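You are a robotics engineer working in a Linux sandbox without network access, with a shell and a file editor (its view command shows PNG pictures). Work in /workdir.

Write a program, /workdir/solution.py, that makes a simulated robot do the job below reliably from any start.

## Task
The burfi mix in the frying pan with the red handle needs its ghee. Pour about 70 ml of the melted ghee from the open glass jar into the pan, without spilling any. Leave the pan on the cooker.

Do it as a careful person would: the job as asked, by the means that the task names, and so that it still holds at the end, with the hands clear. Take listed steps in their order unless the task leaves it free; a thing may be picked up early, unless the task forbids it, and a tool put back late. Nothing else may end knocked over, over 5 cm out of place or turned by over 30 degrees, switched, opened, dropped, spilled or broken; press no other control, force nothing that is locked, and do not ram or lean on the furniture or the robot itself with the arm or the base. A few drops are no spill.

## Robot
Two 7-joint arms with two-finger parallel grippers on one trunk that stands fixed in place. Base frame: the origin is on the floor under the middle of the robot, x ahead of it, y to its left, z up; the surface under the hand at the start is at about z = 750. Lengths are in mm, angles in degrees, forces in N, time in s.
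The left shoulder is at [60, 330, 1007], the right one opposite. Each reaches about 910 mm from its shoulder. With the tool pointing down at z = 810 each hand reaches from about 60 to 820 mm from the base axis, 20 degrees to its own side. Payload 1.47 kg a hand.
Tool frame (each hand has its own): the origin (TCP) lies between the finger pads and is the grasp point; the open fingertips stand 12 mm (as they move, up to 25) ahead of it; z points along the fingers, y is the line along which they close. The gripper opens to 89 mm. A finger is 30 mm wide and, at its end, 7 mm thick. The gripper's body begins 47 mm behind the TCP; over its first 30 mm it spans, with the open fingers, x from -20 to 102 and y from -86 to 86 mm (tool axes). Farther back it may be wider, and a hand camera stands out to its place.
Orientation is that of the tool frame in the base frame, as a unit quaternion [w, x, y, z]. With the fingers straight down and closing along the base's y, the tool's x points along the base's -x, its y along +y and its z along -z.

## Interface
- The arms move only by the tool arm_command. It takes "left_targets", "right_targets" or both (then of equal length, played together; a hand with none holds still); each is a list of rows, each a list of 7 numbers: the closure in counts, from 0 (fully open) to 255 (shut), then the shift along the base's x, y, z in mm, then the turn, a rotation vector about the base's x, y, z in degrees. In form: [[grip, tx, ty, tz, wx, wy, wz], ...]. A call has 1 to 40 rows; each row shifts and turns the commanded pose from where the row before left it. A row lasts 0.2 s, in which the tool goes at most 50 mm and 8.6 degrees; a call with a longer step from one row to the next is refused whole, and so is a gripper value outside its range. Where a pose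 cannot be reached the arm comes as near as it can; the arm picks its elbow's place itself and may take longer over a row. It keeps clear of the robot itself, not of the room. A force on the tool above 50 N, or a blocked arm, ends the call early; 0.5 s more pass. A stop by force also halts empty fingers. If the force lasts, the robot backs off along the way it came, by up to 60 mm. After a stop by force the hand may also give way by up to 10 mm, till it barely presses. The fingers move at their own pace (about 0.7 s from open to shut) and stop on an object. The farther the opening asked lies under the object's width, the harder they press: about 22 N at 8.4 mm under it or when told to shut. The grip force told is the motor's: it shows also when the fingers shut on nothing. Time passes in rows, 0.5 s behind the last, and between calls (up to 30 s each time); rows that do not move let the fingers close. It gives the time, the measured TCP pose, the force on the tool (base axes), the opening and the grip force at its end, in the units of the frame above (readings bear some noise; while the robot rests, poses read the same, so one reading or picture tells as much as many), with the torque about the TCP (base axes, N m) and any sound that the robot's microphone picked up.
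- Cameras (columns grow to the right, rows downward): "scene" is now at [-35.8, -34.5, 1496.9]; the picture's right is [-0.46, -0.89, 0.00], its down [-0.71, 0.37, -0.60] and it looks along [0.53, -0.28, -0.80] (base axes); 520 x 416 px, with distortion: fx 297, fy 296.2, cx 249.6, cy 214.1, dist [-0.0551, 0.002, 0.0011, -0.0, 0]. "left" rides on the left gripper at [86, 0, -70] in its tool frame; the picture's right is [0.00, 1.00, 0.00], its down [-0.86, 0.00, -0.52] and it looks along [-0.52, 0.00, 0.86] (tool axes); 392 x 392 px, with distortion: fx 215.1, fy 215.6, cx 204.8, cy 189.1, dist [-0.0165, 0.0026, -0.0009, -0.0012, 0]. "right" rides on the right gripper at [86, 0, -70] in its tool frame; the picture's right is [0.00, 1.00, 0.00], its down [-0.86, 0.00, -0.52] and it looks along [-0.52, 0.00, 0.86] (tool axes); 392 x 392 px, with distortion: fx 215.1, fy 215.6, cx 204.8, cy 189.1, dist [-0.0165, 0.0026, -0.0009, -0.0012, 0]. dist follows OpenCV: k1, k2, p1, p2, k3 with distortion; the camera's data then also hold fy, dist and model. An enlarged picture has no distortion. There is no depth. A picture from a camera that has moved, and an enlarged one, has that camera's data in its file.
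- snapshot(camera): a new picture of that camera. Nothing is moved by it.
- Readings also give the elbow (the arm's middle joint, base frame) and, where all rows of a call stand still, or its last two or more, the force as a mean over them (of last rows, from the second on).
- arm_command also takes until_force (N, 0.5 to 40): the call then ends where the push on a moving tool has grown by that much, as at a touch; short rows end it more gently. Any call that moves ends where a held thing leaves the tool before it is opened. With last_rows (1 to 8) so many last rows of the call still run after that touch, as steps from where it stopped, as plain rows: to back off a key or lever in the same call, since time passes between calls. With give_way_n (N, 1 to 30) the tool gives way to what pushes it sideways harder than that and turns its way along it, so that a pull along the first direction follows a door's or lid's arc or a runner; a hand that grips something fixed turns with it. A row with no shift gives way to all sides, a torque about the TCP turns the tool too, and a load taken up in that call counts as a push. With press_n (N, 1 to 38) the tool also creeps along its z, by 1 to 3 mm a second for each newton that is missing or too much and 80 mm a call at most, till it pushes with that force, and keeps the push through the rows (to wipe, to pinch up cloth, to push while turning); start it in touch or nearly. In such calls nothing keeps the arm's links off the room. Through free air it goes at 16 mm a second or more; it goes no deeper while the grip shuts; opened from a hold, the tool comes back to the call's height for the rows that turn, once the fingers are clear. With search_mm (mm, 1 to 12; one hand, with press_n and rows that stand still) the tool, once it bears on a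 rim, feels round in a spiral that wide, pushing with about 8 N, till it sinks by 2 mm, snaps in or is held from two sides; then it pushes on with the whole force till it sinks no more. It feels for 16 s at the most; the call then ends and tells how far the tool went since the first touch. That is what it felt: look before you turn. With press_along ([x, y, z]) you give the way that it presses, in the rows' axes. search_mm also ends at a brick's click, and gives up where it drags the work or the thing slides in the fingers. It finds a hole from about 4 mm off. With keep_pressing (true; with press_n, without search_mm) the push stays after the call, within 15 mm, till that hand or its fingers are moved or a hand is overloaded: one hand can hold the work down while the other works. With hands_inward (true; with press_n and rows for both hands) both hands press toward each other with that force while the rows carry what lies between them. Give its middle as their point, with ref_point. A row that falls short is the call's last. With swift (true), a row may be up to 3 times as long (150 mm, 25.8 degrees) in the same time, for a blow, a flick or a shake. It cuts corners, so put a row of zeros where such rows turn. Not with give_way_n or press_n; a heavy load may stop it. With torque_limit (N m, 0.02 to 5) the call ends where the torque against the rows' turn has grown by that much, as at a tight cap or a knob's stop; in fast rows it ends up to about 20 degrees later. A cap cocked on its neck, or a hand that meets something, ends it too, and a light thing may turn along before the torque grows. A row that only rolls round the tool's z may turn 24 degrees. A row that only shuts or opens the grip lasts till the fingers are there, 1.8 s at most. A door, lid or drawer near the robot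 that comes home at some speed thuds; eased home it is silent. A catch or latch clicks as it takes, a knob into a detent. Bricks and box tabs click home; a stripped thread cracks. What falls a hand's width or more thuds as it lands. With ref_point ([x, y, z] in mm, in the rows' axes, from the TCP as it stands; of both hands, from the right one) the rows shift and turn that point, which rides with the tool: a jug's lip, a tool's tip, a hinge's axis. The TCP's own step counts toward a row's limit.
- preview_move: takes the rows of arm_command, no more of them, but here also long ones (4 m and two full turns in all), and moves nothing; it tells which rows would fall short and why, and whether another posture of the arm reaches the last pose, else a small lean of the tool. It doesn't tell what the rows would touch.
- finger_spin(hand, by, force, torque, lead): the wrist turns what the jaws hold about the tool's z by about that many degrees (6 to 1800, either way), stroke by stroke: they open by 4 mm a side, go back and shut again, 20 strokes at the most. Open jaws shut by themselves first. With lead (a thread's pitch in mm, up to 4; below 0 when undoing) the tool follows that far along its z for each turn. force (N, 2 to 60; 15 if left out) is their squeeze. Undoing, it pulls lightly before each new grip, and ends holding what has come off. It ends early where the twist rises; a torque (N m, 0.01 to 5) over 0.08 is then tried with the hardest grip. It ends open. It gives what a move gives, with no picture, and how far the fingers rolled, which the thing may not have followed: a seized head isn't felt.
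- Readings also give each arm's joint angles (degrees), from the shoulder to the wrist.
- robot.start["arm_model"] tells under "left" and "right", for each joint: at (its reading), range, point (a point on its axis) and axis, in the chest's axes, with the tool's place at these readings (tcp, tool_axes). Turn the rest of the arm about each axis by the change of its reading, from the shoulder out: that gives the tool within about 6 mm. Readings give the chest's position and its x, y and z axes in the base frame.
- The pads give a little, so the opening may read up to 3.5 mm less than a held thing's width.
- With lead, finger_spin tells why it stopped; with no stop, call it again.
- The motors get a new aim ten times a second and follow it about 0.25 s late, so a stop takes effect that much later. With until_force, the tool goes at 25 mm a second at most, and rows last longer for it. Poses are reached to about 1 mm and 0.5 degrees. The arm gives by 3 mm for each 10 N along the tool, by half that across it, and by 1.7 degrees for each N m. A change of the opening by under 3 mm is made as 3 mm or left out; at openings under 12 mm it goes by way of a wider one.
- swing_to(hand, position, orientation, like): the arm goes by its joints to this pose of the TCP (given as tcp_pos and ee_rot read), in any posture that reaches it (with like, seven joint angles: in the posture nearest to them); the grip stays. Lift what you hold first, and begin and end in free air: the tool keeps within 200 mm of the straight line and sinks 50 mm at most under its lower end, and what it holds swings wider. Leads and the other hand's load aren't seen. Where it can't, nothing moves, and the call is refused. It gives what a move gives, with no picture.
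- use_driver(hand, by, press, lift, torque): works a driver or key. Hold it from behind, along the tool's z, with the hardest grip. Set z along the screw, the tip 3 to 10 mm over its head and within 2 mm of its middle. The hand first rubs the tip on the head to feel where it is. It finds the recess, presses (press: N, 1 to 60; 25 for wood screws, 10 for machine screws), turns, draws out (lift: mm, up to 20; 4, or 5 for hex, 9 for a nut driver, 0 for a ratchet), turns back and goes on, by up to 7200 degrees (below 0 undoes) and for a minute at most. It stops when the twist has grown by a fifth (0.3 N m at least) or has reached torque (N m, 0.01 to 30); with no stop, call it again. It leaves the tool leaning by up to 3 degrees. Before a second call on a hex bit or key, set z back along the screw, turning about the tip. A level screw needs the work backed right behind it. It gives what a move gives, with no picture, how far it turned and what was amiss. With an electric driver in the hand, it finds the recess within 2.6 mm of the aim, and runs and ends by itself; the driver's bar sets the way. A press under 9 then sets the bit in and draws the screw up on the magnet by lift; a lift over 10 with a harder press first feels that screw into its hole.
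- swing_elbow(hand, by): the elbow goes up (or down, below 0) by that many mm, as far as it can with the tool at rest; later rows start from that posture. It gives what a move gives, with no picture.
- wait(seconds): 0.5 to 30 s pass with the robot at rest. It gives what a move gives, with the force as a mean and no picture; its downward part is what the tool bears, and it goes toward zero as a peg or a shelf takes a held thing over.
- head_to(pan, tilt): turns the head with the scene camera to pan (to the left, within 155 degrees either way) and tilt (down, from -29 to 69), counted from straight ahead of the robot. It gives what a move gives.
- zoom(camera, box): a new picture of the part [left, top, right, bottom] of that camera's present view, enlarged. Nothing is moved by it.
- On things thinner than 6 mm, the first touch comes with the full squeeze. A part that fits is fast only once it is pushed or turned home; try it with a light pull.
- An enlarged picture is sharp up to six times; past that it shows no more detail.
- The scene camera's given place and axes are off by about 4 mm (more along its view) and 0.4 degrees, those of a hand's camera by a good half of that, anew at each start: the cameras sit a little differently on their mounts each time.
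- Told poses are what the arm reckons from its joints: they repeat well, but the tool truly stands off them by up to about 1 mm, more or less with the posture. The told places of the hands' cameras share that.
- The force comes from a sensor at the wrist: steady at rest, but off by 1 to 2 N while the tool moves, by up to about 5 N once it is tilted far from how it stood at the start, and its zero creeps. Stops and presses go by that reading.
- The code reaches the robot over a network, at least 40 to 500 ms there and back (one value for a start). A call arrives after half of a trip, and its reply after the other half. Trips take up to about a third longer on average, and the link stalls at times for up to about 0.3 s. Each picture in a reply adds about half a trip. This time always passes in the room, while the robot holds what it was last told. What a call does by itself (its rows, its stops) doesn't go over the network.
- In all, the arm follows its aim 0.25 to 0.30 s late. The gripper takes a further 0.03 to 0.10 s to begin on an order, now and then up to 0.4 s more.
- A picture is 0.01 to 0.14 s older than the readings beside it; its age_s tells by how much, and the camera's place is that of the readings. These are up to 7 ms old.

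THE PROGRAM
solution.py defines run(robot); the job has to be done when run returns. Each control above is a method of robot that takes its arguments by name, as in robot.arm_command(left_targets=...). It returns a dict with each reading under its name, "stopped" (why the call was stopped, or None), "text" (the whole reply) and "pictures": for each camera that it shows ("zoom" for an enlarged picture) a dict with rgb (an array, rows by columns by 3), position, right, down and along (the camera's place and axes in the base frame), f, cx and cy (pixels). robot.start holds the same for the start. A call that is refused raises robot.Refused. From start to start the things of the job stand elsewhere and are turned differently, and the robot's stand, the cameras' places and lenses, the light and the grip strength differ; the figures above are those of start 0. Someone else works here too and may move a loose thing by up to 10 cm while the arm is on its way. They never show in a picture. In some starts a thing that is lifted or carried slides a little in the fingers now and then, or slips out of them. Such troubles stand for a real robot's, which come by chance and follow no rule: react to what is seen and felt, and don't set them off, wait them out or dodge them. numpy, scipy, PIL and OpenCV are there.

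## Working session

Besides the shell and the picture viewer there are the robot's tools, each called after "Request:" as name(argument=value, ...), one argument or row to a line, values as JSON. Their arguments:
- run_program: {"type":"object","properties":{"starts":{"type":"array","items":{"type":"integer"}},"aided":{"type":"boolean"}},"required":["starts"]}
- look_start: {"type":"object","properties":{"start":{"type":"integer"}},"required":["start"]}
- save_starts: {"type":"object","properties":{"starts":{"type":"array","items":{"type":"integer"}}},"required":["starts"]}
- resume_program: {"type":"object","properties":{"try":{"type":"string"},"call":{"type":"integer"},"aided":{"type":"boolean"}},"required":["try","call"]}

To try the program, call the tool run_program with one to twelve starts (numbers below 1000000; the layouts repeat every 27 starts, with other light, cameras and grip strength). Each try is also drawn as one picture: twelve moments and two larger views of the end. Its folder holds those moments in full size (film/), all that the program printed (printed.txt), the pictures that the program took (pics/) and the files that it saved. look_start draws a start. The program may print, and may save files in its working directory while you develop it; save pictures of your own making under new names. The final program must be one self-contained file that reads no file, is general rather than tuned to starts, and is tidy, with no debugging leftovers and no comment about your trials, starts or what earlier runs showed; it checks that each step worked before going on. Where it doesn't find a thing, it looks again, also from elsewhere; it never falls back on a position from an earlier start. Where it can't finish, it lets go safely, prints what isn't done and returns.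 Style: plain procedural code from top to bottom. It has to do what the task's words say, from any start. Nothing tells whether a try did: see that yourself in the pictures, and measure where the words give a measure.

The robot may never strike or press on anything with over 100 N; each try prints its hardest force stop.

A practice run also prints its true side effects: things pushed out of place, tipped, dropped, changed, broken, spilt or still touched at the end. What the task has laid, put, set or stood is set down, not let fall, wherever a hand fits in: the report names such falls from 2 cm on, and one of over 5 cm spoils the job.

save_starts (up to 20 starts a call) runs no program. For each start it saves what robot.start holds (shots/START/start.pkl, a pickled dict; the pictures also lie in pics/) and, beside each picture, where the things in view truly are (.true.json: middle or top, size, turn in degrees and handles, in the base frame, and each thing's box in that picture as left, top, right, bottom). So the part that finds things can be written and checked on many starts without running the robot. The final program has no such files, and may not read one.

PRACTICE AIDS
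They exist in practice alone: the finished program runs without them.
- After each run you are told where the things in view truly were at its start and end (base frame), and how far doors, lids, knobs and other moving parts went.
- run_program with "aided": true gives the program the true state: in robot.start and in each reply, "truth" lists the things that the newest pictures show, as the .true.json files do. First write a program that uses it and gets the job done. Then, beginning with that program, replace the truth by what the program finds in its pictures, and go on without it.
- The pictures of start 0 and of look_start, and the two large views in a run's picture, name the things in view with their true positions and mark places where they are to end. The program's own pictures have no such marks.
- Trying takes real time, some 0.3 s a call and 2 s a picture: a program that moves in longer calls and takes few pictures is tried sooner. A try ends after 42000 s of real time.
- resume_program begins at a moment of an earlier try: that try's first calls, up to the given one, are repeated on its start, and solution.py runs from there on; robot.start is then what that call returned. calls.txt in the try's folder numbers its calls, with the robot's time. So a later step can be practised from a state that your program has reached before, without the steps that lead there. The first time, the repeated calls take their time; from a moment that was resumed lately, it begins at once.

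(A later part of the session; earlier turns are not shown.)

View /workdir/pics/m1.png

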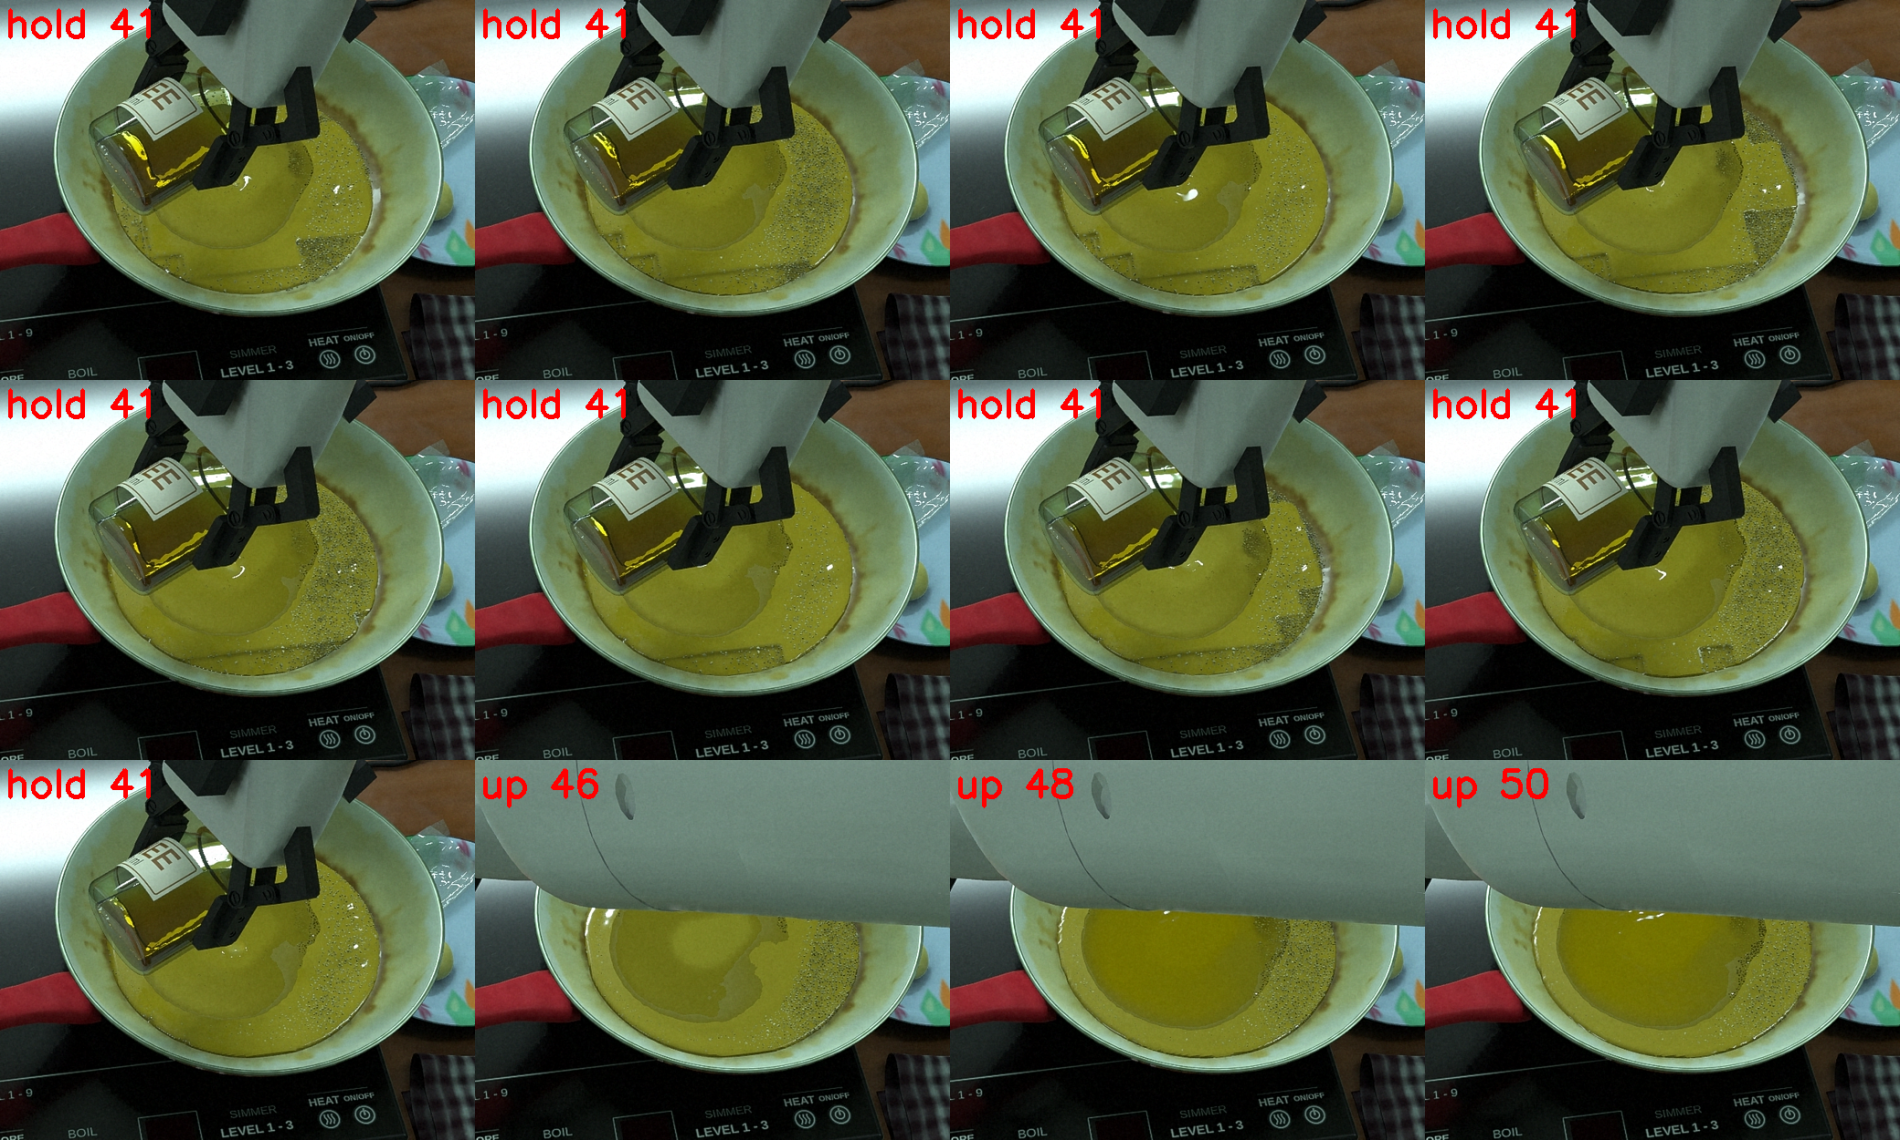

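```bash
cd /workdir && wc -l src/*.py && cat src/a_head.py src/b_see.py
```

```text
   77 src/a_head.py
  183 src/b_see.py
  100 src/c_move.py
  317 src/d_job.py
  677 total
"""Pour about 70 ml of ghee from the open jar into the frying pan, then put the jar back.

The right hand takes the jar from the side, so that its camera looks down through the mouth.
The size of the liquid's disc in that view gives the level, and the level gives the tilt at
which just the dose runs out. Lengths are in mm, angles in degrees, volumes in ml.
A pose is a pair of a position and a rotation. The jar's own pose is that of the yellow ring
on its neck, with z along its axis and x toward the side that pours.
"""
import cv2
import numpy as np
from scipy.ndimage import binary_opening, gaussian_filter, gaussian_filter1d, label, white_tophat
from scipy.signal import fftconvolve
from scipy.spatial.distance import cdist
from scipy.spatial.transform import Rotation

DOSE = 70.0
DOSE_MARGIN = 8.0
TABLE_Z = 750.0

# The jar, with heights counted from its foot.
JAR_RADIUS = 34.0
JAR_HEIGHT = 98.0
FLOOR_HEIGHT = 3.7
SHOULDER_HEIGHT = 66.0
NECK_HEIGHT = 79.0
BORE_RADIUS = 31.5
NECK_RADIUS = 23.5
RING_HEIGHT = 83.0
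RING_RADIUS = 27.3
RING_OUTER_RADIUS = 28.85
ML_PER_MM = np.pi * BORE_RADIUS ** 2 / 1000
LIP_HEAD = 3.2  # how deep the ghee stands over the lip when the flow has died down
UPRIGHT_LEANS = (-1.3, 0.4)  # the meniscus makes an upright jar seem to lean by up to this much

# The pan and the cooker.
PAN_RADIUS = 131.0
RIM_Z = TABLE_Z + 107
HANDLE_Z = TABLE_Z + 132
COOKER_Z = TABLE_Z + 62

# The hand and its ways.
OPEN, SHUT = 0, 255
ROW_TIME = 0.2
GRASP_PITCH = 31.0
GRASP_HEIGHT = 53.0
PALM_MARGIN = 5.5  # how far the TCP stays short of the jar's axis
STANDOFF = 70.0
HOVER = 90.0
RING_Z = TABLE_Z + RING_HEIGHT
CARRY_RING_Z = RIM_Z + 105 + RING_HEIGHT
POUR_HEADINGS = (-65, -55, -75, -45, -30)
POUR_RATE = 6.0
HOLD_TIME = 3.0
LIP_CLEARANCE = 33.0
FOOT_CLEARANCE = 13.0
LOOK_SETBACK = 80.0  # how far the upright jar stays short of the pan's middle, to leave the rim in view
LOWEST_FROM_TILT = 56.0
RIGHT_SHOULDER = np.array([60.0, -330.0])
LEFT_PARK = np.array([330.0, 520.0, 1150.0])
READY_POSITION = np.array([380.0, -100.0, 1050.0])
READY_POSTURE = [65, 10, 0, 130, -50, 65, 140]
SEARCH_SPOTS = [(x, y) for x in (330, 570) for y in (60, -180, 300, -420)]
# Half of the open hand's outline from above: ahead of the jar's axis, and to its side.
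HAND_OUTLINE = [(24, 45), (24, 58), (0, 66), (-25, 78), (-50, 88), (-80, 88), (-110, 88), (-140, 88)]

# The least share of a circle that has to show as an edge.
PAN_SCORE = 0.2
RING_SCORE = 0.3
SURFACE_SCORE = 0.25

UP = np.array([0.0, 0.0, 1.0])
AROUND = np.linspace(0, 2 * np.pi, 120, endpoint=False)
SPOKES = np.column_stack([np.cos(AROUND), np.sin(AROUND), np.zeros_like(AROUND)])


class Trouble(Exception):
    """A step did not work."""


# ---------------------------------------------------------------- pictures

def project(picture, points):
    """Pixels (column, row) of points of the base frame."""
    ray = np.asarray(points, float) - picture["position"]
    depth = np.maximum(ray @ picture["along"], 1.0)
    x, y = ray @ picture["right"] / depth, ray @ picture["down"] / depth
    if picture.get("dist") is not None:
        k1, k2, p1, p2, k3 = picture["dist"]
        r2 = np.minimum(x * x + y * y, 2.5)
        gain = 1 + r2 * (k1 + r2 * (k2 + r2 * k3))
        x, y = (x * gain + 2 * p1 * x * y + p2 * (r2 + 2 * x * x),
                y * gain + 2 * p2 * x * y + p1 * (r2 + 2 * y * y))
    return np.stack([picture["cx"] + picture["f"] * x,
                     picture["cy"] + picture.get("fy", picture["f"]) * y], axis=-1)


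def colours_at(picture, points):
    """Colours at a two-dimensional array of points; not a number where they are out of view."""
    pixels = project(picture, points).astype(np.float32)
    return cv2.remap(picture["rgb"].astype(np.float32), pixels[..., 0], pixels[..., 1],
                     cv2.INTER_LINEAR, borderValue=(np.nan,) * 3)


def level_grid(centre, reach, step):
    """A square of points on the level plane through centre."""
    side = np.arange(-reach, reach + step / 2, step)
    x, y = np.meshgrid(side, side, indexing="ij")
    return centre + np.stack([x, y, np.zeros_like(x)], axis=-1)


def circle_mean(image, radius):
    """For each pixel, the image's mean on the circle of that radius around it."""
    side = np.arange(-int(radius) - 2, int(radius) + 3)
    kernel = np.maximum(1 - abs(np.hypot(*np.meshgrid(side, side)) - radius), 0)
    return fftconvolve(image.astype(float), kernel / kernel.sum(), mode="same")


def yellowness(colours):
    """About 0.6 on the jar's ring and under 0.3 on wood, in bright and in dim light."""
    red, green, blue = np.moveaxis(colours, -1, 0)
    return (np.minimum(red, green) - blue) / (np.maximum(red, green) + 20)


def radial_step(values, half):
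    """Outer minus inner value, half samples to either side along each spoke."""
    padded = np.pad(values, [(0, 0), (half, half)] + [(0, 0)] * (values.ndim - 2), mode="edge")
    return padded[:, 2 * half:] - padded[:, :-2 * half]


def ring_edge(colours):
    """High at the outer edge of a yellow band about 30 samples wide."""
    change = np.tanh(np.linalg.norm(radial_step(np.log(colours + 15), 3), axis=-1) / 0.8)
    yellow = np.clip((yellowness(colours) - 0.25) / 0.2, 0, 1)
    inner_edge = np.max([np.roll(change, width, axis=1) for width in range(24, 38, 2)], axis=0)
    return np.sqrt(change * inner_edge) * np.minimum(np.roll(yellow, 8, axis=1), np.roll(yellow, 18, axis=1))


def ghee_edge(colours):
    """High where the dark liquid inside gives way to a lighter background outside."""
    shade = np.log(colours[..., 0] + colours[..., 1] + 20)
    return np.tanh(np.maximum(radial_step(shade, 6), -0.05) / 0.6)


def rim_edge(colours):
    """High where the pan's pale lining inside gives way to something darker outside."""
    shade = np.log(colours[..., 1] + 15)
    return np.tanh(np.maximum(-radial_step(shade, 2), -0.1) / 0.4)


def fit_circle(picture, edge, centre, smallest, largest, slack, step):
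    """The level circle within slack of centre that has the most edge: centre, radius, score."""
    centre = np.array(centre, float)
    for slack, pitch in ((slack, max(slack / 10, step)), (max(slack / 8, 3 * step), step / 2)):
        pad = int(np.ceil(2 * slack / step)) + 40
        count = int((largest - smallest) / step) + 1
        radii = smallest + step * np.arange(-pad, count + pad)
        field = edge(colours_at(picture, centre + radii[:, None] * SPOKES[:, None]))
        field = gaussian_filter1d(np.nan_to_num(field), max(0.5 * pitch / step, 1.0), axis=1)
        shifts = level_grid(np.zeros(3), slack, pitch).reshape(-1, 3)
        along = shifts @ SPOKES.T
        across2 = (shifts ** 2).sum(axis=1)[:, None] - along ** 2
        offsets = np.rint((along - across2 / (smallest + largest)) / step).astype(int)
        windows = np.lib.stride_tricks.sliding_window_view(field, count, axis=1)
        votes = windows[np.arange(len(SPOKES)), np.clip(offsets + pad, 0, 2 * pad)].mean(axis=1)
        shift, index = np.unravel_index(np.argmax(votes), votes.shape)
        centre += shifts[shift]
        radius, score = smallest + step * index, float(votes[shift, index])
        if 0 < index < count - 1:
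            before, after = votes[shift, index - 1], votes[shift, index + 1]
            radius += step * (after - before) / (2 * (2 * score - before - after) + 1e-9)
        smallest, largest = radius - max(slack / 8, 4 * step), radius + max(slack / 8, 4 * step)
    return centre, radius, score


def at_true_size(picture, centre, radius, true_radius):
    """Where on its line of sight a circle of known size lies."""
    return picture["position"] + (centre - picture["position"]) * true_radius / radius


def through_ring(picture, ring):
    """The picture with everything blanked that is not seen through the jar's mouth."""
    mouth = np.zeros(picture["rgb"].shape[:2], np.uint8)
    outline = project(picture, ring + (NECK_RADIUS + 1) * SPOKES)
    cv2.fillPoly(mouth, [np.rint(outline).astype(np.int32)], 1)
    return {**picture, "rgb": np.where(mouth[..., None] > 0, picture["rgb"], np.nan)}


def snapshot(robot, camera):
    return robot.snapshot(camera=camera)["pictures"][camera]


def close_up(robot, camera, point, reach):
    """An enlarged picture of what lies within reach of point, or the whole view."""
    picture = snapshot(robot, camera)
    size = np.array(picture["rgb"].shape[1::-1])
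    depth = max((point - picture["position"]) @ picture["along"], 1.0)
    half = reach * picture["f"] / depth * size / size[1]
    if (2 * half >= size).any():
        return picture
    middle = np.clip(project(picture, point), half, size - half)
    box = [int(value) for value in (*(middle - half), *(middle + half))]
    return robot.zoom(camera=camera, box=box)["pictures"]["zoom"]


# ---------------------------------------------------------------- finding things

def find_jar(picture, near, reach):
    """The middle of the ring of the jar that stands on the table, or None."""
    grid = level_grid(np.array([*near[:2], RING_Z]), reach + JAR_RADIUS, 1.0)
    yellow = gaussian_filter(np.nan_to_num(yellowness(colours_at(picture, grid))), 0.7)
    thin_lines = white_tophat(yellow, footprint=np.hypot(*np.mgrid[-4:5, -4:5]) < 4.5)
    votes = circle_mean(np.clip((thin_lines - 0.03) / 0.12, 0, 1), RING_RADIUS)
    best = np.unravel_index(np.argmax(votes), votes.shape)
    if votes[best] < 0.55:
        return None
    return fit_circle(picture, ring_edge, grid[best], 26, 32, 3, 0.1)[0]


def find_pan(picture, near, reach):
    """The middle of the pan's rim, or None."""
    step = 3.0
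    grid = level_grid(np.array([*near[:2], RIM_Z]), reach + PAN_RADIUS + 15, step)
    red, green, blue = np.moveaxis(colours_at(picture, grid), -1, 0)
    pale = (green > 0.85 * red) & (green > blue + 4) & (green > 60)
    votes = circle_mean(pale, (PAN_RADIUS - 8) / step) - circle_mean(pale, (PAN_RADIUS + 8) / step)
    best = np.unravel_index(np.argmax(votes), votes.shape)
    centre, _, score = fit_circle(picture, rim_edge, grid[best], PAN_RADIUS - 7, PAN_RADIUS + 7, 15, 1.0)
    return centre if score > PAN_SCORE else None


def find_red_handle(picture, pan):
    """Points of the red handle of the pan; there are none if it does not show."""
    grid = level_grid(np.array([*pan[:2], HANDLE_Z]), 2.3 * PAN_RADIUS, 4.0)
    red, green, blue = np.moveaxis(colours_at(picture, grid), -1, 0)
    is_red = (red > 2.2 * green + 8) & (red > 50) & (blue > 0.75 * green)
    return grid[is_red & (np.linalg.norm(grid - pan, axis=-1) > PAN_RADIUS)]


def find_cooker(picture, pan):
    """Points of the cooker's top: the dark block that the pan stands on."""
    grid = level_grid(np.array([*pan[:2], COOKER_Z]), 3 * PAN_RADIUS, 5.0)
    colours = np.stack([colours_at(picture, grid - drop * UP) for drop in (0, COOKER_Z - TABLE_Z)])
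    red, green, blue = np.moveaxis(colours, -1, 0)
    wood = (red > 1.2 * green) & (green > 1.25 * blue) & (green > 20)
    solid = ((green < 70) & ~wood).all(axis=0)
    solid |= np.linalg.norm((grid - pan)[..., :2], axis=-1) < PAN_RADIUS - 20
    labels, _ = label(binary_opening(solid, np.ones((3, 3))))
    return grid[labels == labels[len(grid) // 2, len(grid) // 2]]


def find_held_ring(picture, near):
    """The middle of the ring of the jar in the hand, or None."""
    centre, radius, score = fit_circle(picture, ring_edge, near, 22, 35, 12, 0.1)
    return at_true_size(picture, centre, radius, RING_OUTER_RADIUS) if score > RING_SCORE else None


def find_surface(picture, ring):
    """The middle of the ghee's surface, seen through the mouth against a light ground, or None."""
    centre, radius, score = fit_circle(through_ring(picture, ring), ghee_edge, ring - 55 * UP, 26, 41, 7, 0.1)
    return at_true_size(picture, centre, radius, BORE_RADIUS) if score > SURFACE_SCORE else None
```

```bash
cd /workdir && cat src/c_move.py src/d_job.py
```

```text
# ---------------------------------------------------------------- moving

def tool_turn(heading, pitch):
    """Fingers pointing along heading and by pitch below level, with the camera on top."""
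    return Rotation.from_euler("ZYZ", [heading, 90 + pitch, 180], degrees=True)


def jar_turn(heading, tilt=0.0):
    """A jar that leans by tilt toward heading."""
    return Rotation.from_euler("ZY", [heading, tilt], degrees=True)


def hand_pose(state, hand="right"):
    return np.array(state[f"{hand}_tcp_pos"]), Rotation.from_quat(np.roll(state[f"{hand}_ee_rot"], -1))


def raised(pose, height):
    return pose[0] + height * UP, pose[1]


def rows_along(pose, path, grip, speed, rate):
    """Rows from pose through the poses of path, within speed (mm/s) and rate (degrees/s)."""
    rows = []
    for goal in path:
        shift, turn = goal[0] - pose[0], (goal[1] * pose[1].inv()).as_rotvec(degrees=True)
        seconds = max(np.linalg.norm(shift) / speed, np.linalg.norm(turn) / rate)
        count = max(1, int(np.ceil(seconds / ROW_TIME - 0.05)))
        rows += [[grip, *(np.concatenate([shift, turn]) / count).tolist()]] * count
        pose = goal
    return rows


def play(robot, rows, hand="right", **options):
    for first in range(0, len(rows), 40):
        state = robot.arm_command(**{f"{hand}_targets": rows[first:first + 40]}, **options)
        if state["stopped"]:
            break
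    return state


def check_arrival(state, goal, hand="right"):
    position, turn = hand_pose(state, hand)
    if state["stopped"]:
        raise Trouble(f"the arm was {state['stopped']}")
    if np.linalg.norm(position - goal[0]) > 6 or np.degrees((turn * goal[1].inv()).magnitude()) > 2:
        raise Trouble(f"the {hand} hand did not get to {goal[0].round()}")


def move(robot, state, path, grip, speed=150.0, rate=30.0, **options):
    """Take the right hand through the poses of path, and make sure that it got there."""
    state = play(robot, rows_along(hand_pose(state), path, grip, speed, rate), **options)
    check_arrival(state, path[-1])
    return state


def in_reach(robot, state, path, grip):
    rows = rows_along(hand_pose(state), path, grip, 400.0, 50.0)
    return "fall short" not in robot.preview_move(right_targets=rows)["text"]


def set_grip(robot, grip):
    return robot.arm_command(right_targets=[[grip, 0, 0, 0, 0, 0, 0]])


def read_state(robot):
    return robot.wait(seconds=0.5)


def holds_jar(state):
    return abs(state["right_opening"] - (2 * JAR_RADIUS - 2)) < 5 and state["right_grasp_force"] > 8


def park_left_arm(robot):
    start = hand_pose(robot.start, "left")
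    goal = LEFT_PARK, start[1]
    check_arrival(play(robot, rows_along(start, [goal], OPEN, 200.0, 30.0), "left"), goal, "left")


def swing_to_ready(robot):
    """Bring the empty right hand high over the table, in the posture that the job needs."""
    turn = tool_turn(-20, 50)
    state = robot.swing_to(hand="right", position=READY_POSITION.tolist(),
                           orientation=np.roll(turn.as_quat(), 1).tolist(), like=READY_POSTURE)
    check_arrival(state, (READY_POSITION, turn))
    return state


def withdraw(robot):
    """Back the empty hand away from whatever is between its fingers, and lift it clear."""
    state = read_state(robot)
    position, turn = hand_pose(state)
    clear_z = TABLE_Z + JAR_HEIGHT + 80
    if position[2] < TABLE_Z + JAR_HEIGHT + 20:
        state = set_grip(robot, OPEN)
        back = max(0.0, min(STANDOFF, 2 * (TABLE_Z + GRASP_HEIGHT + 40 - position[2])))
        position = position - turn.apply([0, 0, back])
    path = [(position, turn), (np.array([*position[:2], max(position[2], clear_z)]), turn)]
    return play(robot, rows_along(hand_pose(state), path, OPEN, 100.0, 30.0))


# ---------------------------------------------------------------- the steps of the job

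def search_table(robot, find, height, reach):
    """Look over the table piece by piece, with the head's camera and then with the hand's."""
    for camera in ("scene", "right"):
        for spot in SEARCH_SPOTS:
            point = np.array([*spot, height], float)
            found = find(close_up(robot, camera, point, reach + 35), point, reach)
            if found is not None:
                return found
    return None


def survey(robot):
    """The pan's middle, the jar's ring, and points of all that stands tall near the jar."""
    pan = jar = None
    for look in range(3):
        picture = snapshot(robot, "scene")
        seen = find_pan(picture, np.mean(SEARCH_SPOTS, axis=0), 400)
        if pan is None and seen is not None and len(find_red_handle(picture, seen)) > 10:
            pan = seen
            obstacles = np.vstack([pan + PAN_RADIUS * SPOKES, find_red_handle(picture, pan),
                                   find_cooker(picture, pan)])
        if jar is None:
            jar = search_table(robot, find_jar, RING_Z, 150)
        if pan is not None and jar is not None:
            return pan, jar, obstacles
        state = swing_to_ready(robot)
        robot.head_to(pan=-20 * look, tilt=55)
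        if look:
            move(robot, state, [(READY_POSITION + [0, -250, 50], hand_pose(state)[1])], OPEN)
    raise Trouble("the pan with the red handle was not found" if pan is None else "the jar was not found")


def grasp_poses(jar, heading):
    """The hand hovering, standing off, and around the jar."""
    turn = tool_turn(heading, GRASP_PITCH)
    grasp = np.array([*jar[:2], TABLE_Z + GRASP_HEIGHT]) - turn.apply([0, 0, PALM_MARGIN])
    standoff = grasp - turn.apply([0, 0, STANDOFF]), turn
    return [raised(standoff, HOVER), standoff, (grasp, turn)]


def choose_heading(robot, state, jar, obstacles, ruled_out):
    """A way to the jar that keeps clear of the cooker and the pan, and that the arm can follow."""
    outward = jar[:2] - RIGHT_SHOULDER
    easiest = np.degrees(np.arctan2(outward[1], outward[0])) - 65
    outline = np.array([(ahead, side * across, 0) for ahead, across in HAND_OUTLINE for side in (-1, 1)])

    def merit(heading):
        hand = jar + jar_turn(heading).apply(outline)
        return min(cdist(hand[:, :2], obstacles[:, :2]).min(), 30) - 0.15 * abs(heading - easiest)

    for heading in sorted(range(-60, 51, 5), key=merit, reverse=True):
        if all(abs(heading - other) > 5 for other in ruled_out):
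            poses = grasp_poses(jar, heading)
            if in_reach(robot, state, poses + [raised(poses[-1], CARRY_RING_Z - RING_Z)], OPEN):
                return heading
    raise Trouble("the jar stands where the hand cannot take it")


def reach_for_jar(robot, state, jar, heading):
    """Put the open hand around the jar in stages, looking after each.

    Gives the last sighting of the jar, or None, and whether the hand is around it.
    """
    for stage, allowed in enumerate((25, 25, 9)):
        guard = {"until_force": 6} if stage else {}
        state = move(robot, state, [grasp_poses(jar, heading)[stage]], OPEN, **guard)
        seen = find_jar(snapshot(robot, "right"), jar, 130)
        if seen is None or np.linalg.norm(seen - jar) > allowed:
            return seen, False
        if stage and np.linalg.norm(seen - jar) > 2.5:
            state = move(robot, state, [grasp_poses(seen, heading)[stage]], OPEN, until_force=6)
        jar = seen
    return jar, True


def pick_up_jar(robot, hold, jar, obstacles):
    """Take the jar and lift it. Notes in hold its pose in the tool's frame, and where it stood."""
    state = swing_to_ready(robot)
    ruled_out = []
    for _ in range(8):
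        if jar is None:
            state = swing_to_ready(robot)
            jar = search_table(robot, find_jar, RING_Z, 150)
            if jar is None:
                raise Trouble("the jar is no longer to be seen standing on the table")
        heading = choose_heading(robot, state, jar, obstacles, ruled_out)
        try:
            jar, around = reach_for_jar(robot, state, jar, heading)
        except Trouble:
            ruled_out.append(heading)
            around = False
        if around:
            state = set_grip(robot, SHUT)
            ring = find_held_ring(close_up(robot, "right", jar, 45), jar)
            if holds_jar(state) and ring is not None:
                position, turn = hand_pose(state)
                hold.update(ring=turn.inv().apply(ring - position), turn=turn.inv() * jar_turn(heading),
                            home=(ring, jar_turn(heading)))
                lifted = raised((position, turn), CARRY_RING_Z - RING_Z)
                state = play(robot, rows_along((position, turn), [lifted], SHUT, 80.0, 30.0))
                if holds_jar(state):
                    return state
        state = withdraw(robot)
    raise Trouble("the jar could not be taken")


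def jar_pose(state, hold):
    position, turn = hand_pose(state)
    return position + turn.apply(hold["ring"]), turn * hold["turn"]


def hand_for(hold, pose):
    """The hand's pose that puts the held jar in this pose."""
    turn = pose[1] * hold["turn"].inv()
    return pose[0] - turn.apply(hold["ring"]), turn


def pouring_pose(pan, heading, tilt):
    """The jar well clear of the pan while upright; as it tilts, its lip comes down over the pan's middle."""
    turn, angle = jar_turn(heading, tilt), np.radians(tilt)
    lip_z = RIM_Z + max(LIP_CLEARANCE, FOOT_CLEARANCE + JAR_HEIGHT * np.cos(angle) + 9 * np.sin(angle))
    low = np.array([*pan[:2], lip_z]) - turn.apply([NECK_RADIUS + 2, 0, JAR_HEIGHT - RING_HEIGHT])
    high = np.array([*pan[:2], CARRY_RING_Z]) - jar_turn(heading).apply([LOOK_SETBACK, 0, 0])
    return high + (low - high) * min(tilt / LOWEST_FROM_TILT, 1) ** 2, turn


def pouring_path(hold, pan, heading, tilts):
    return [hand_for(hold, pouring_pose(pan, heading, tilt)) for tilt in tilts]


def carrying_path(state, hold, goal):
    """Poses of the hand that right the jar and take it up, level across, and down to goal."""
    ring, turn = jar_pose(state, hold)
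    upright = jar_turn(turn.as_euler("ZXY", degrees=True)[0])
    way = [(np.array([*ring[:2], CARRY_RING_Z]), upright), (np.array([*goal[0][:2], CARRY_RING_Z]), goal[1]), goal]
    return [hand_for(hold, pose) for pose in way]


def bring_over_pan(robot, state, hold, pan):
    """Hold the jar upright over the pan where it now stands. Gives the state, the pan and the heading."""
    for _ in range(5):
        for heading in POUR_HEADINGS:
            path = carrying_path(state, hold, pouring_pose(pan, heading, 0))
            if in_reach(robot, state, path + pouring_path(hold, pan, heading, range(20, 101, 20)), SHUT):
                break
        else:
            raise Trouble("the arm cannot tilt the jar over the pan")
        state = move(robot, state, path, SHUT)
        seen = find_pan(snapshot(robot, "right"), pan, 130)
        if seen is None:
            seen = find_pan(snapshot(robot, "scene"), pan, 200)
        if seen is None:
            back = path[-1][0] - jar_turn(heading).apply([100, 0, 0]), path[-1][1]
            state = move(robot, state, [back], SHUT)
            seen = find_pan(snapshot(robot, "right"), pan, 200)
            pan = pan if seen is None else seen
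        elif np.linalg.norm(seen - pan) < 25:
            return state, seen, heading
        else:
            pan = seen
    raise Trouble("the pan is no longer to be seen")


def fetch_jar(robot, hold, jar, pan, obstacles):
    """Pick the jar up and bring it over the pan; look for it anew if it is lost on the way."""
    for _ in range(3):
        state = pick_up_jar(robot, hold, jar, obstacles)
        try:
            return bring_over_pan(robot, state, hold, pan)
        except Trouble:
            if holds_jar(read_state(robot)):
                raise
            withdraw(robot)
            jar = None
    raise Trouble("the jar keeps slipping out of the hand")


def look_into_jar(robot, state, hold):
    """The ml in the upright jar, or None. Also notes in hold how the jar has slid and turned."""
    if not holds_jar(state):
        raise Trouble("the jar has slipped out of the hand")
    position, turn = hand_pose(state)
    expected, lean = jar_pose(state, hold)
    picture = close_up(robot, "right", expected - 12 * UP, 42)
    ring = find_held_ring(picture, expected)
    if ring is None:
        return None
    hold["ring"] = turn.inv().apply(ring - position)
    surface = find_surface(picture, ring)
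    if surface is None:
        return None
    forward, _, up = lean.inv().apply(ring - surface)
    turned = np.degrees(np.arctan2(forward, up))
    hold["turn"] = hold["turn"] * jar_turn(0, turned - np.clip(turned, *UPRIGHT_LEANS))
    return (RING_HEIGHT - np.hypot(forward, up) - FLOOR_HEIGHT) * ML_PER_MM


def measure_ghee(robot, state, hold, pan, heading):
    """Look into the jar from slightly different places until three looks agree."""
    readings = []
    for aside in (0, 12, -12, 6, -6, 18, -18, 0):
        position, turn = pouring_path(hold, pan, heading, [0])[0]
        state = move(robot, state, [(position + turn.apply([0, aside, 0]), turn)], SHUT, speed=40.0)
        volume = look_into_jar(robot, state, hold)
        if volume is not None and volume > DOSE - DOSE_MARGIN:
            readings.append(volume)
            alike = [other for other in readings if abs(other - volume) < 5]
            if len(alike) >= 3:
                return state, np.mean(alike)
    raise Trouble("no sure reading of the level shows enough ghee in the jar")


def kept_at(tilt):
    """The ml that stay in the jar at this tilt."""
    heights = np.arange(FLOOR_HEIGHT + 1.5, JAR_HEIGHT)
    radii = np.interp(heights, [SHOULDER_HEIGHT, NECK_HEIGHT], [BORE_RADIUS, NECK_RADIUS])
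    weir = JAR_HEIGHT if tilt < 90 else NECK_HEIGHT
    angle = np.radians(tilt)
    chord = NECK_RADIUS - (LIP_HEAD + (weir - heights) * np.cos(angle)) / np.sin(angle)
    chord = np.clip(chord / radii, -1, 1)
    return np.sum(radii ** 2 * (np.arccos(chord) - chord * np.sqrt(1 - chord ** 2))) / 1000


def tilt_that_keeps(volume):
    tilts = np.arange(108.0, 30.0, -0.5)
    return float(np.interp(volume, [kept_at(tilt) for tilt in tilts], tilts))


def tip_and_return(robot, state, hold, pan, heading, before, after):
    """Tilt briskly to the brink, slowly on till after ml stay, let it run out, and right the jar."""
    brink, last = tilt_that_keeps(before) - 6, tilt_that_keeps(after)
    rising = pouring_path(hold, pan, heading, np.linspace(0, brink, 7)[1:])
    flowing = pouring_path(hold, pan, heading, np.linspace(brink, last, 4)[1:])
    righting = pouring_path(hold, pan, heading, np.linspace(last, 0, 7)[1:])
    state = play(robot, rows_along(hand_pose(state), rising, SHUT, 170.0, 28.0)
                 + rows_along(rising[-1], flowing, SHUT, 50.0, POUR_RATE))
    check_arrival(state, flowing[-1])
    state = play(robot, [[SHUT, 0, 0, 0, 0, 0, 0]] * round(HOLD_TIME / ROW_TIME)
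                 + rows_along(hand_pose(state), righting, SHUT, 200.0, 38.0))
    check_arrival(state, righting[-1])
    return state


def pour_dose(robot, state, hold, pan, heading):
    """Pour the dose, read the level again, and add to it if it is short. Gives the ml poured."""
    state, full = measure_ghee(robot, state, hold, pan, heading)
    left, aim = full, full - DOSE
    for _ in range(3):
        seen = find_pan(snapshot(robot, "right"), pan, 130)
        if seen is None or np.linalg.norm(seen - pan) > 20:
            state, pan, heading = bring_over_pan(robot, state, hold, pan if seen is None else seen)
        state = tip_and_return(robot, state, hold, pan, heading, left, aim)
        for _ in range(3):
            left = look_into_jar(robot, state, hold)
            if left is not None:
                break
            state = move(robot, state, [raised(hand_pose(state), 10)], SHUT, speed=40.0)
        else:
            raise Trouble("the level could not be read after the pour")
        if full - left > DOSE - DOSE_MARGIN:
            break
        aim -= 0.3 * (DOSE - (full - left))
    return full - left


def set_down(robot, hold):
    """Carry the jar to where it stood, and lower it till it is felt and seen to be down."""
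    home = hold["home"]
    for _ in range(4):
        state = read_state(robot)
        if not holds_jar(state):
            return
        if np.linalg.norm(jar_pose(state, hold)[0] - home[0]) > 50:
            path = carrying_path(state, hold, raised(home, 40))
            state = play(robot, rows_along(hand_pose(state), path, SHUT, 200.0, 30.0))
            if np.linalg.norm(hand_pose(state)[0] - path[-1][0]) > 10:
                continue
        rows = rows_along(hand_pose(state), [hand_for(hold, raised(home, -12))], SHUT, 25.0, 10.0)
        state = play(robot, rows, until_force=3.5)
        ring = find_held_ring(close_up(robot, "right", home[0], 45), home[0])
        if state["stopped"] and (ring is None or ring[2] < home[0][2] + 6):
            return
    if jar_pose(state, hold)[0][2] > home[0][2] + 35:
        raise Trouble("it cannot be brought down to the table, so the hand keeps hold of it")


def put_back(robot, hold):
    set_down(robot, hold)
    withdraw(robot)
    place = hold["home"][0]
    for camera in ("right", "scene"):
        seen = find_jar(snapshot(robot, camera), place, 130)
        if seen is not None and np.linalg.norm(seen - place) < 40:
            return
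    raise Trouble("it is not seen standing there")


def run(robot):
    hold = {}
    try:
        park_left_arm(robot)
        pan, jar, obstacles = survey(robot)
        state, pan, heading = fetch_jar(robot, hold, jar, pan, obstacles)
        poured = pour_dose(robot, state, hold, pan, heading)
        verdict = "Poured" if abs(poured - DOSE) <= DOSE_MARGIN else "Not done as asked: poured"
        print(f"{verdict} about {poured:.0f} ml of ghee into the pan.")
    except (Trouble, robot.Refused) as trouble:
        print(f"Not done: the dose of ghee is not in the pan for certain; {trouble}.")
    try:
        if hold:
            put_back(robot, hold)
    except (Trouble, robot.Refused) as trouble:
        print(f"Not done: the jar is not back in its place; {trouble}.")
```

```bash
cd /workdir && cat exp.py showdev.py; ls; ls runs | tail -40
```

```text
import pickle,sys
# usage: exp.py "2:A=1,B=2" ...  -> writes solution.py (dev build)
cases={}
ALL=''
for a in sys.argv[1:]:
    if a[0]=='*': ALL='globals().update(dict(%s))\n'%a[2:];continue
    n,_,k=a.partition(':');s=pickle.load(open(f'shots/{n}/start.pkl','rb'))
    cases[tuple(round(v) for v in s['right_tcp_pos']+s['left_tcp_pos']+[s['pictures']['scene']['f']*10])]=eval('dict(%s)'%k)
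src=''.join(open('src/%s.py'%n).read() for n in('a_head','b_see','c_move','d_job'))+open('dev.py').read()
src+='''
CASES=%r
WAIT=0;CAL=0;SHORT=0;DRY=0
def setup(robot):
    global tip_and_return
    s=robot.start;key=np.array(s['right_tcp_pos']+s['left_tcp_pos']+[s['pictures']['scene']['f']*10])
    if CASES:
        best=min(CASES,key=lambda k:np.linalg.norm(key-k))
        if np.linalg.norm(key-best)<3: globals().update(CASES[best]);print(CASES[best])
    plain=tip_and_return
    def tip_and_return(robot,state,hold,pan,heading,before,after):
        global SHORT,DOSE
        if DRY:
            DOSE=0;return state
        after+=SHORT;SHORT=0
        if not CAL: return plain(robot,state,hold,pan,heading,before,after)
        spot=np.array([*CAL,pan[2]])
        state=move(robot,state,pouring_path(hold,spot,heading,[0]),SHUT)
        state=plain(robot,state,hold,spot,heading,before,after)
        return move(robot,state,pouring_path(hold,pan,heading,[0]),SHUT)
    if WATCH:
        global put_back
        inner=tip_and_return
        def tip_and_return(robot,state,hold,pan,heading,before,after):
            state=inner(robot,state,hold,pan,heading,before,after)
            back=np.array([*pan[:2],CARRY_RING_Z+20])-jar_turn(heading).apply([150,0,0]),jar_turn(heading)
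            state=move(robot,state,carrying_path(state,hold,back)[:2],SHUT,speed=200.)
            P=[]
            for k in range(WATCH):
                p=close_up(robot,'right',pan-35*UP,125);P.append((state['clock'],{k:p.get(k) for k in('rgb','position','right','down','along','f','cx','cy')}))
                state=robot.wait(seconds=.5)
            pickle.dump((pan,P),open('w.pkl','wb'))
            raise Trouble('watched')
    if SPECK:
        global survey
        old=survey
        def survey(robot):
            out=old(robot);DEV['pan']=out[0];shoot(robot,'a');return out
SPECK=0;WATCH=0
def shoot(robot,tag):
    t=tool_turn(0,90)
    try: robot.swing_to(hand='right',position=[330,-620,1150],orientation=np.roll(t.as_quat(),1).tolist(),like=robot.start['right_joint angles'])
    except robot.Refused as e: print(e)
    P=[close_up(robot,'scene',np.array([*DEV['pan'][:2],812])+[dx,dy,0],150) for dx in(-140,140) for dy in(-140,140)]
    pickle.dump((DEV['pan'],[{k:p[k] for k in('rgb','position','right','down','along','f','cx','cy')} for p in P]),open(tag+'.pkl','wb'))
def finish(robot):
    if SPECK: swing_to_ready(robot);shoot(robot,'b')
    for _ in range(WAIT//20): robot.wait(seconds=20)
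'''%cases
open('solution.py','w').write(src+ALL)
import pickle,sys,numpy as np
np.set_printoptions(precision=1,suppress=True,linewidth=200)
for run in sys.argv[2:]:
    L=pickle.load(open(run+'/dev.pkl','rb'));o=[]
    for n,a,b in L:
        if n[0]=='!' and (sys.argv[1]=='v' or n!='!move'): o.append(f'{n}@{a} {b[:90]}')
        elif n[0]=='=' and n not in('=move','=pick_up_jar','=bring_over_pan') and (sys.argv[1]=='v' or n in('=choose_heading','=look_into_jar','=tilt_that_keeps','=put_back')):
            o.append(f'{n[1:].replace("find_","").replace("look_into_jar","V").replace("tilt_that_keeps","T").replace("choose_heading","H")}{"@%.0f"%a if n!="=tilt_that_keeps" else ""} '+(str(round(b,1)) if isinstance(b,float) else str(b)))
        elif n=='arm_command' and b['stopped']: o.append(f"STOP@{b['clock']} z{b['right_tcp_pos'][2]} "+b['stopped'][35:45])
    print(run,'; '.join(o))
__pycache__
data.py
dev.py
dry.py
ends.py
exp.py
final_v1.py
fitpan.py
fitpan2.py
fitring.py
hov2.py
hover.py
kin.py
lib.py
look.py
look2.py
mock.py
mont.py
pics
plot.py
runs
shots
showdev.py
showfit.py
showlog.py
slide.py
solution.py
speck.py
src
src_v1
start0
summ.py
t1.py
t2.py
t3.py
t4.py
t5.py
tchain.py
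tck.py
thand.py
tik.py
tlev.py
tlev2.py
tlev3.py
tring.py
tscene.py
tside.py
watch.py
017_start29
017_start7
018_start11
019_start11
019_start14
019_start16
019_start22
019_start23
019_start25
019_start3
019_start9
020_start1003
020_start1004
020_start1005
020_start1007
020_start1009
020_start1011
020_start1012
020_start1014
021_start1011
022_start1011
023_start1011
024_start1005
025_start1005
026_start1011
027_start1011
028_start1011
029_start1011
030_start1011
031_start1005
031_start1011
032_start1005
032_start1011
032_start1016
032_start1017
032_start1018
032_start1019
032_start1020
032_start1023
033_start1016
```

```bash
cd /workdir && python3 showdev.py s runs/032_start* runs/020_start* runs/019_start*; cat dev.py; cat slide.py; cat ends.py
```

```text
runs/032_start1005 H@11 -20; V@36 94.0; V@39 94.0; V@42 94.6; T 74.4; T 91.0; V@58 23.3; STOP@66.8 z809.2  force on ; put_back@74 None
runs/032_start1011 H@10 -60; V@33 120.1; V@35 119.2; V@38 119.9; T 69.5; T 84.0; V@52 55.0; STOP@60.3 z806.6  force on ; put_back@66 None
runs/032_start1016 H@9 5; V@31 113.2; V@32 112.2; V@34 112.6; T 70.8; T 85.7; V@47 55.7; T 82.6; T 86.7; V@60 52.6; T 83.4; T 87.5; V@73 30.6; STOP@81.7 z821.1  force on ; put_back@86 None
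runs/032_start1017 H@10 -5; V@31 102.9; V@33 102.2; V@35 103.9; T 72.7; T 88.2; V@48 30.4; STOP@56.6 z806.2  force on ; put_back@62 None
runs/032_start1018 H@10 -5; V@35 86.0; V@37 87.4; V@40 85.7; T 76.0; T 95.0; V@57 15.3; STOP@67.1 z806.1  force on ; put_back@74 None
runs/032_start1019 H@11 -10; V@35 123.5; V@37 123.4; V@40 123.1; T 68.8; T 83.2; V@54 52.8; STOP@63.1 z813.7 force on t; put_back@69 None
runs/032_start1020 H@10 0; V@32 93.7; V@33 92.8; V@35 95.0; T 74.5; T 91.2; V@49 22.7; STOP@57.8 z815.4  force on ; put_back@62 None
runs/032_start1023 H@10 -10; V@32 121.6; V@34 122.5; V@36 122.7; T 69.0; T 83.4; V@50 53.1; STOP@58.4 z806.4  force on ; put_back@64 None
runs/020_start1003 H@8 -10; V@28 108.8; V@30 108.1; V@31 107.7; T 71.7; T 86.9; V@46 37.4; STOP@53.6 z814.8 force on t; put_back@58 None
runs/020_start1004 H@9 -5; V@31 97.3; V@33 98.0; V@34 97.1; T 73.8; T 89.7; V@50 35.7; T 87.5; T 90.7; V@65 25.6; STOP@73.1 z808.0  force on ; put_back@79 None
runs/020_start1005 H@11 -20; V@38 89.8; V@40 89.2; V@43 93.4; T 75.1; T 92.7; V@61 22.9; STOP@69.6 z822.9 force on t; put_back@76 None
runs/020_start1007 H@11 -60; V@36 109.0; V@38 109.1; V@40 109.9; T 71.5; T 86.6; V@57 35.9; STOP@65.3 z806.0  force on ; put_back@72 None
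runs/020_start1009 H@20 -20; V@46 120.9; V@48 121.8; V@51 120.5; T 69.2; T 83.7; V@67 46.5; STOP@76.7 z806.8  force on ; put_back@83 None
runs/020_start1011 H@10 -60; V@34 119.6; V@36 119.5; V@39 119.1; T 69.5; T 84.1; V@55 46.5; STOP@63.5 z806.9  force on ; put_back@70 None
runs/020_start1012 H@8 -40; V@28 124.8; V@29 124.3; V@30 124.8; T 68.5; T 82.9; V@45 53.2; STOP@52.0 z810.4  force on ; put_back@57 None
runs/020_start1014 H@9 -60; V@31 106.6; V@33 105.8; V@35 106.5; T 72.1; T 87.3; V@50 34.0; STOP@58.3 z807.6  force on ; put_back@64 None
runs/019_start11 H@10 5; V@35 122.6; V@37 123.0; V@40 122.8; T 68.9; T 83.3; V@56 49.4; STOP@65.9 z805.7  force on ; put_back@72 None
runs/019_start14 H@10 -5; V@37 102.0; V@39 103.3; V@42 102.9; T 72.8; T 88.3; V@58 32.9; STOP@68.0 z805.8  force on ; put_back@74 None
runs/019_start16 H@10 -10; H@18 0; V@38 99.0; V@39 99.9; V@41 100.4; T 73.3; T 89.1; V@56 30.6; STOP@63.9 z805.4  force on ; put_back@69 None
runs/019_start22 H@10 -20; V@35 110.7; V@37 112.4; V@40 110.9; T 71.1; T 86.1; V@56 37.8; STOP@64.8 z806.0  force on ; put_back@71 None
runs/019_start23 H@10 -5; V@34 88.1; V@36 89.7; V@38 90.1; T 75.4; T 93.4; V@55 18.6; STOP@63.7 z806.7  force on ; put_back@69 None
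runs/019_start25 H@9 -10; V@29 110.9; V@30 112.2; V@32 111.0; T 71.1; T 86.1; V@46 45.3; STOP@54.2 z806.1  force on ; put_back@59 None
runs/019_start3 H@10 -40; V@30 119.1; V@32 118.8; V@33 118.7; T 69.6; T 84.2; V@48 48.2; STOP@55.5 z806.2  force on ; put_back@61 None
runs/019_start9 H@10 -20; V@33 97.3; V@35 97.3; V@37 98.0; T 73.8; T 89.7; V@54 25.0; STOP@62.1 z806.8  force on ; put_back@68 None


import pickle, traceback
DEV = {"log": []}
class Spy:
    def __init__(self, robot):
        self.r, self.start, self.Refused = robot, robot.start, robot.Refused
    def __getattr__(self, name):
        def call(**kw):
            out = getattr(self.r, name)(**kw)
            DEV["clock"] = out.get("clock", DEV.get("clock"))
            DEV["log"].append((name, kw, {k: v for k, v in out.items() if k != "pictures"}))
            return out
        return call
def spy(name):
    f = globals()[name]
    def g(*a, **k):
        try: out = f(*a, **k)
        except Trouble as t:
            DEV["log"].append(("!" + name, DEV.get("clock"), str(t))); raise
        DEV["log"].append(("=" + name, DEV.get("clock"), out[1:] if name in ("measure_ghee", "bring_over_pan") else None if name in ("tip_and_return", "move", "survey", "pick_up_jar") else out))
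        return out
    globals()[name] = g
_run = run
def run(robot):
    setup(robot)
    for n in ("find_jar", "find_pan", "find_held_ring", "find_surface", "choose_heading", "look_into_jar", "measure_ghee", "tip_and_return", "bring_over_pan", "move", "tilt_that_keeps", "put_back", "pick_up_jar"): spy(n)
    try:
        _run(Spy(robot)); finish(Spy(robot))
    except Exception: print(traceback.format_exc()[-500:])
    finally: pickle.dump(DEV["log"], open("dev.pkl", "wb"))
def finish(robot): pass
from data import *
import sys
from scipy.spatial.transform import Rotation as Ro
np.set_printoptions(precision=1,suppress=True,linewidth=200)
for r in sys.argv[1:]:
    L=pickle.load(open(f'runs/{r}/dev.pkl','rb'));o=[];last=None
    for n,a,b in L:
        if isinstance(b,dict) and 'right_tcp_pos' in b:
            st=b;p=np.array(b['right_tcp_pos']);R=Ro.from_quat(np.roll(b['right_ee_rot'],-1))
            pitch=np.degrees(np.arcsin(-R.apply([0,0,1])[2]))
            if b['right_opening']<80 and '-v' not in r: o.append(f"{b['clock']:.0f}s z{p[2]:.0f} o{b['right_opening']} g{b['right_grasp_force']:.0f}")
            if b['stopped'] and 'left the tool' in b['stopped']: o.append('['+b['stopped']+' '+b['text'][-160:].replace('\n',' ')+']')
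        if n=='=find_held_ring' and b is not None:
            ring=b;q=R.inv().apply(b-p);c,s=np.cos(np.radians(31)),np.sin(np.radians(31));o.append('RING fwd%.1f side%.1f up%.1f'%(q[2]*c+q[0]*s,q[1],q[0]*c-q[2]*s))
        if n=='=find_surface' and b is not None:
            d=ring-b;f=R.apply([0,0,1]);f[2]=0;f/=np.linalg.norm(f);o.append('LEAN %.1f/%.1f d%.1f'%(np.degrees(d@f/d[2]),np.degrees(d@np.cross([0,0,1],f)/d[2]),d[2]))
        if n=='=find_jar':o.append('jar'+str(b[:2] if b is not None else b))
    print(r,'; '.join(o),'\n')
from data import *
import sys
ims=[]
for r in sys.argv[1:]:
    f=sorted(glob.glob(f'{r}/pics/*_right.png'))[-1]
    a=np.ascontiguousarray((255*(np.array(Image.open(f).convert('RGB'))[:280,112:392]/255)**0.8).astype(np.uint8));cv2.putText(a,r[5:],(2,274),0,.45,(255,0,0),1);ims.append(a)
sheet(ims,4,330)
```

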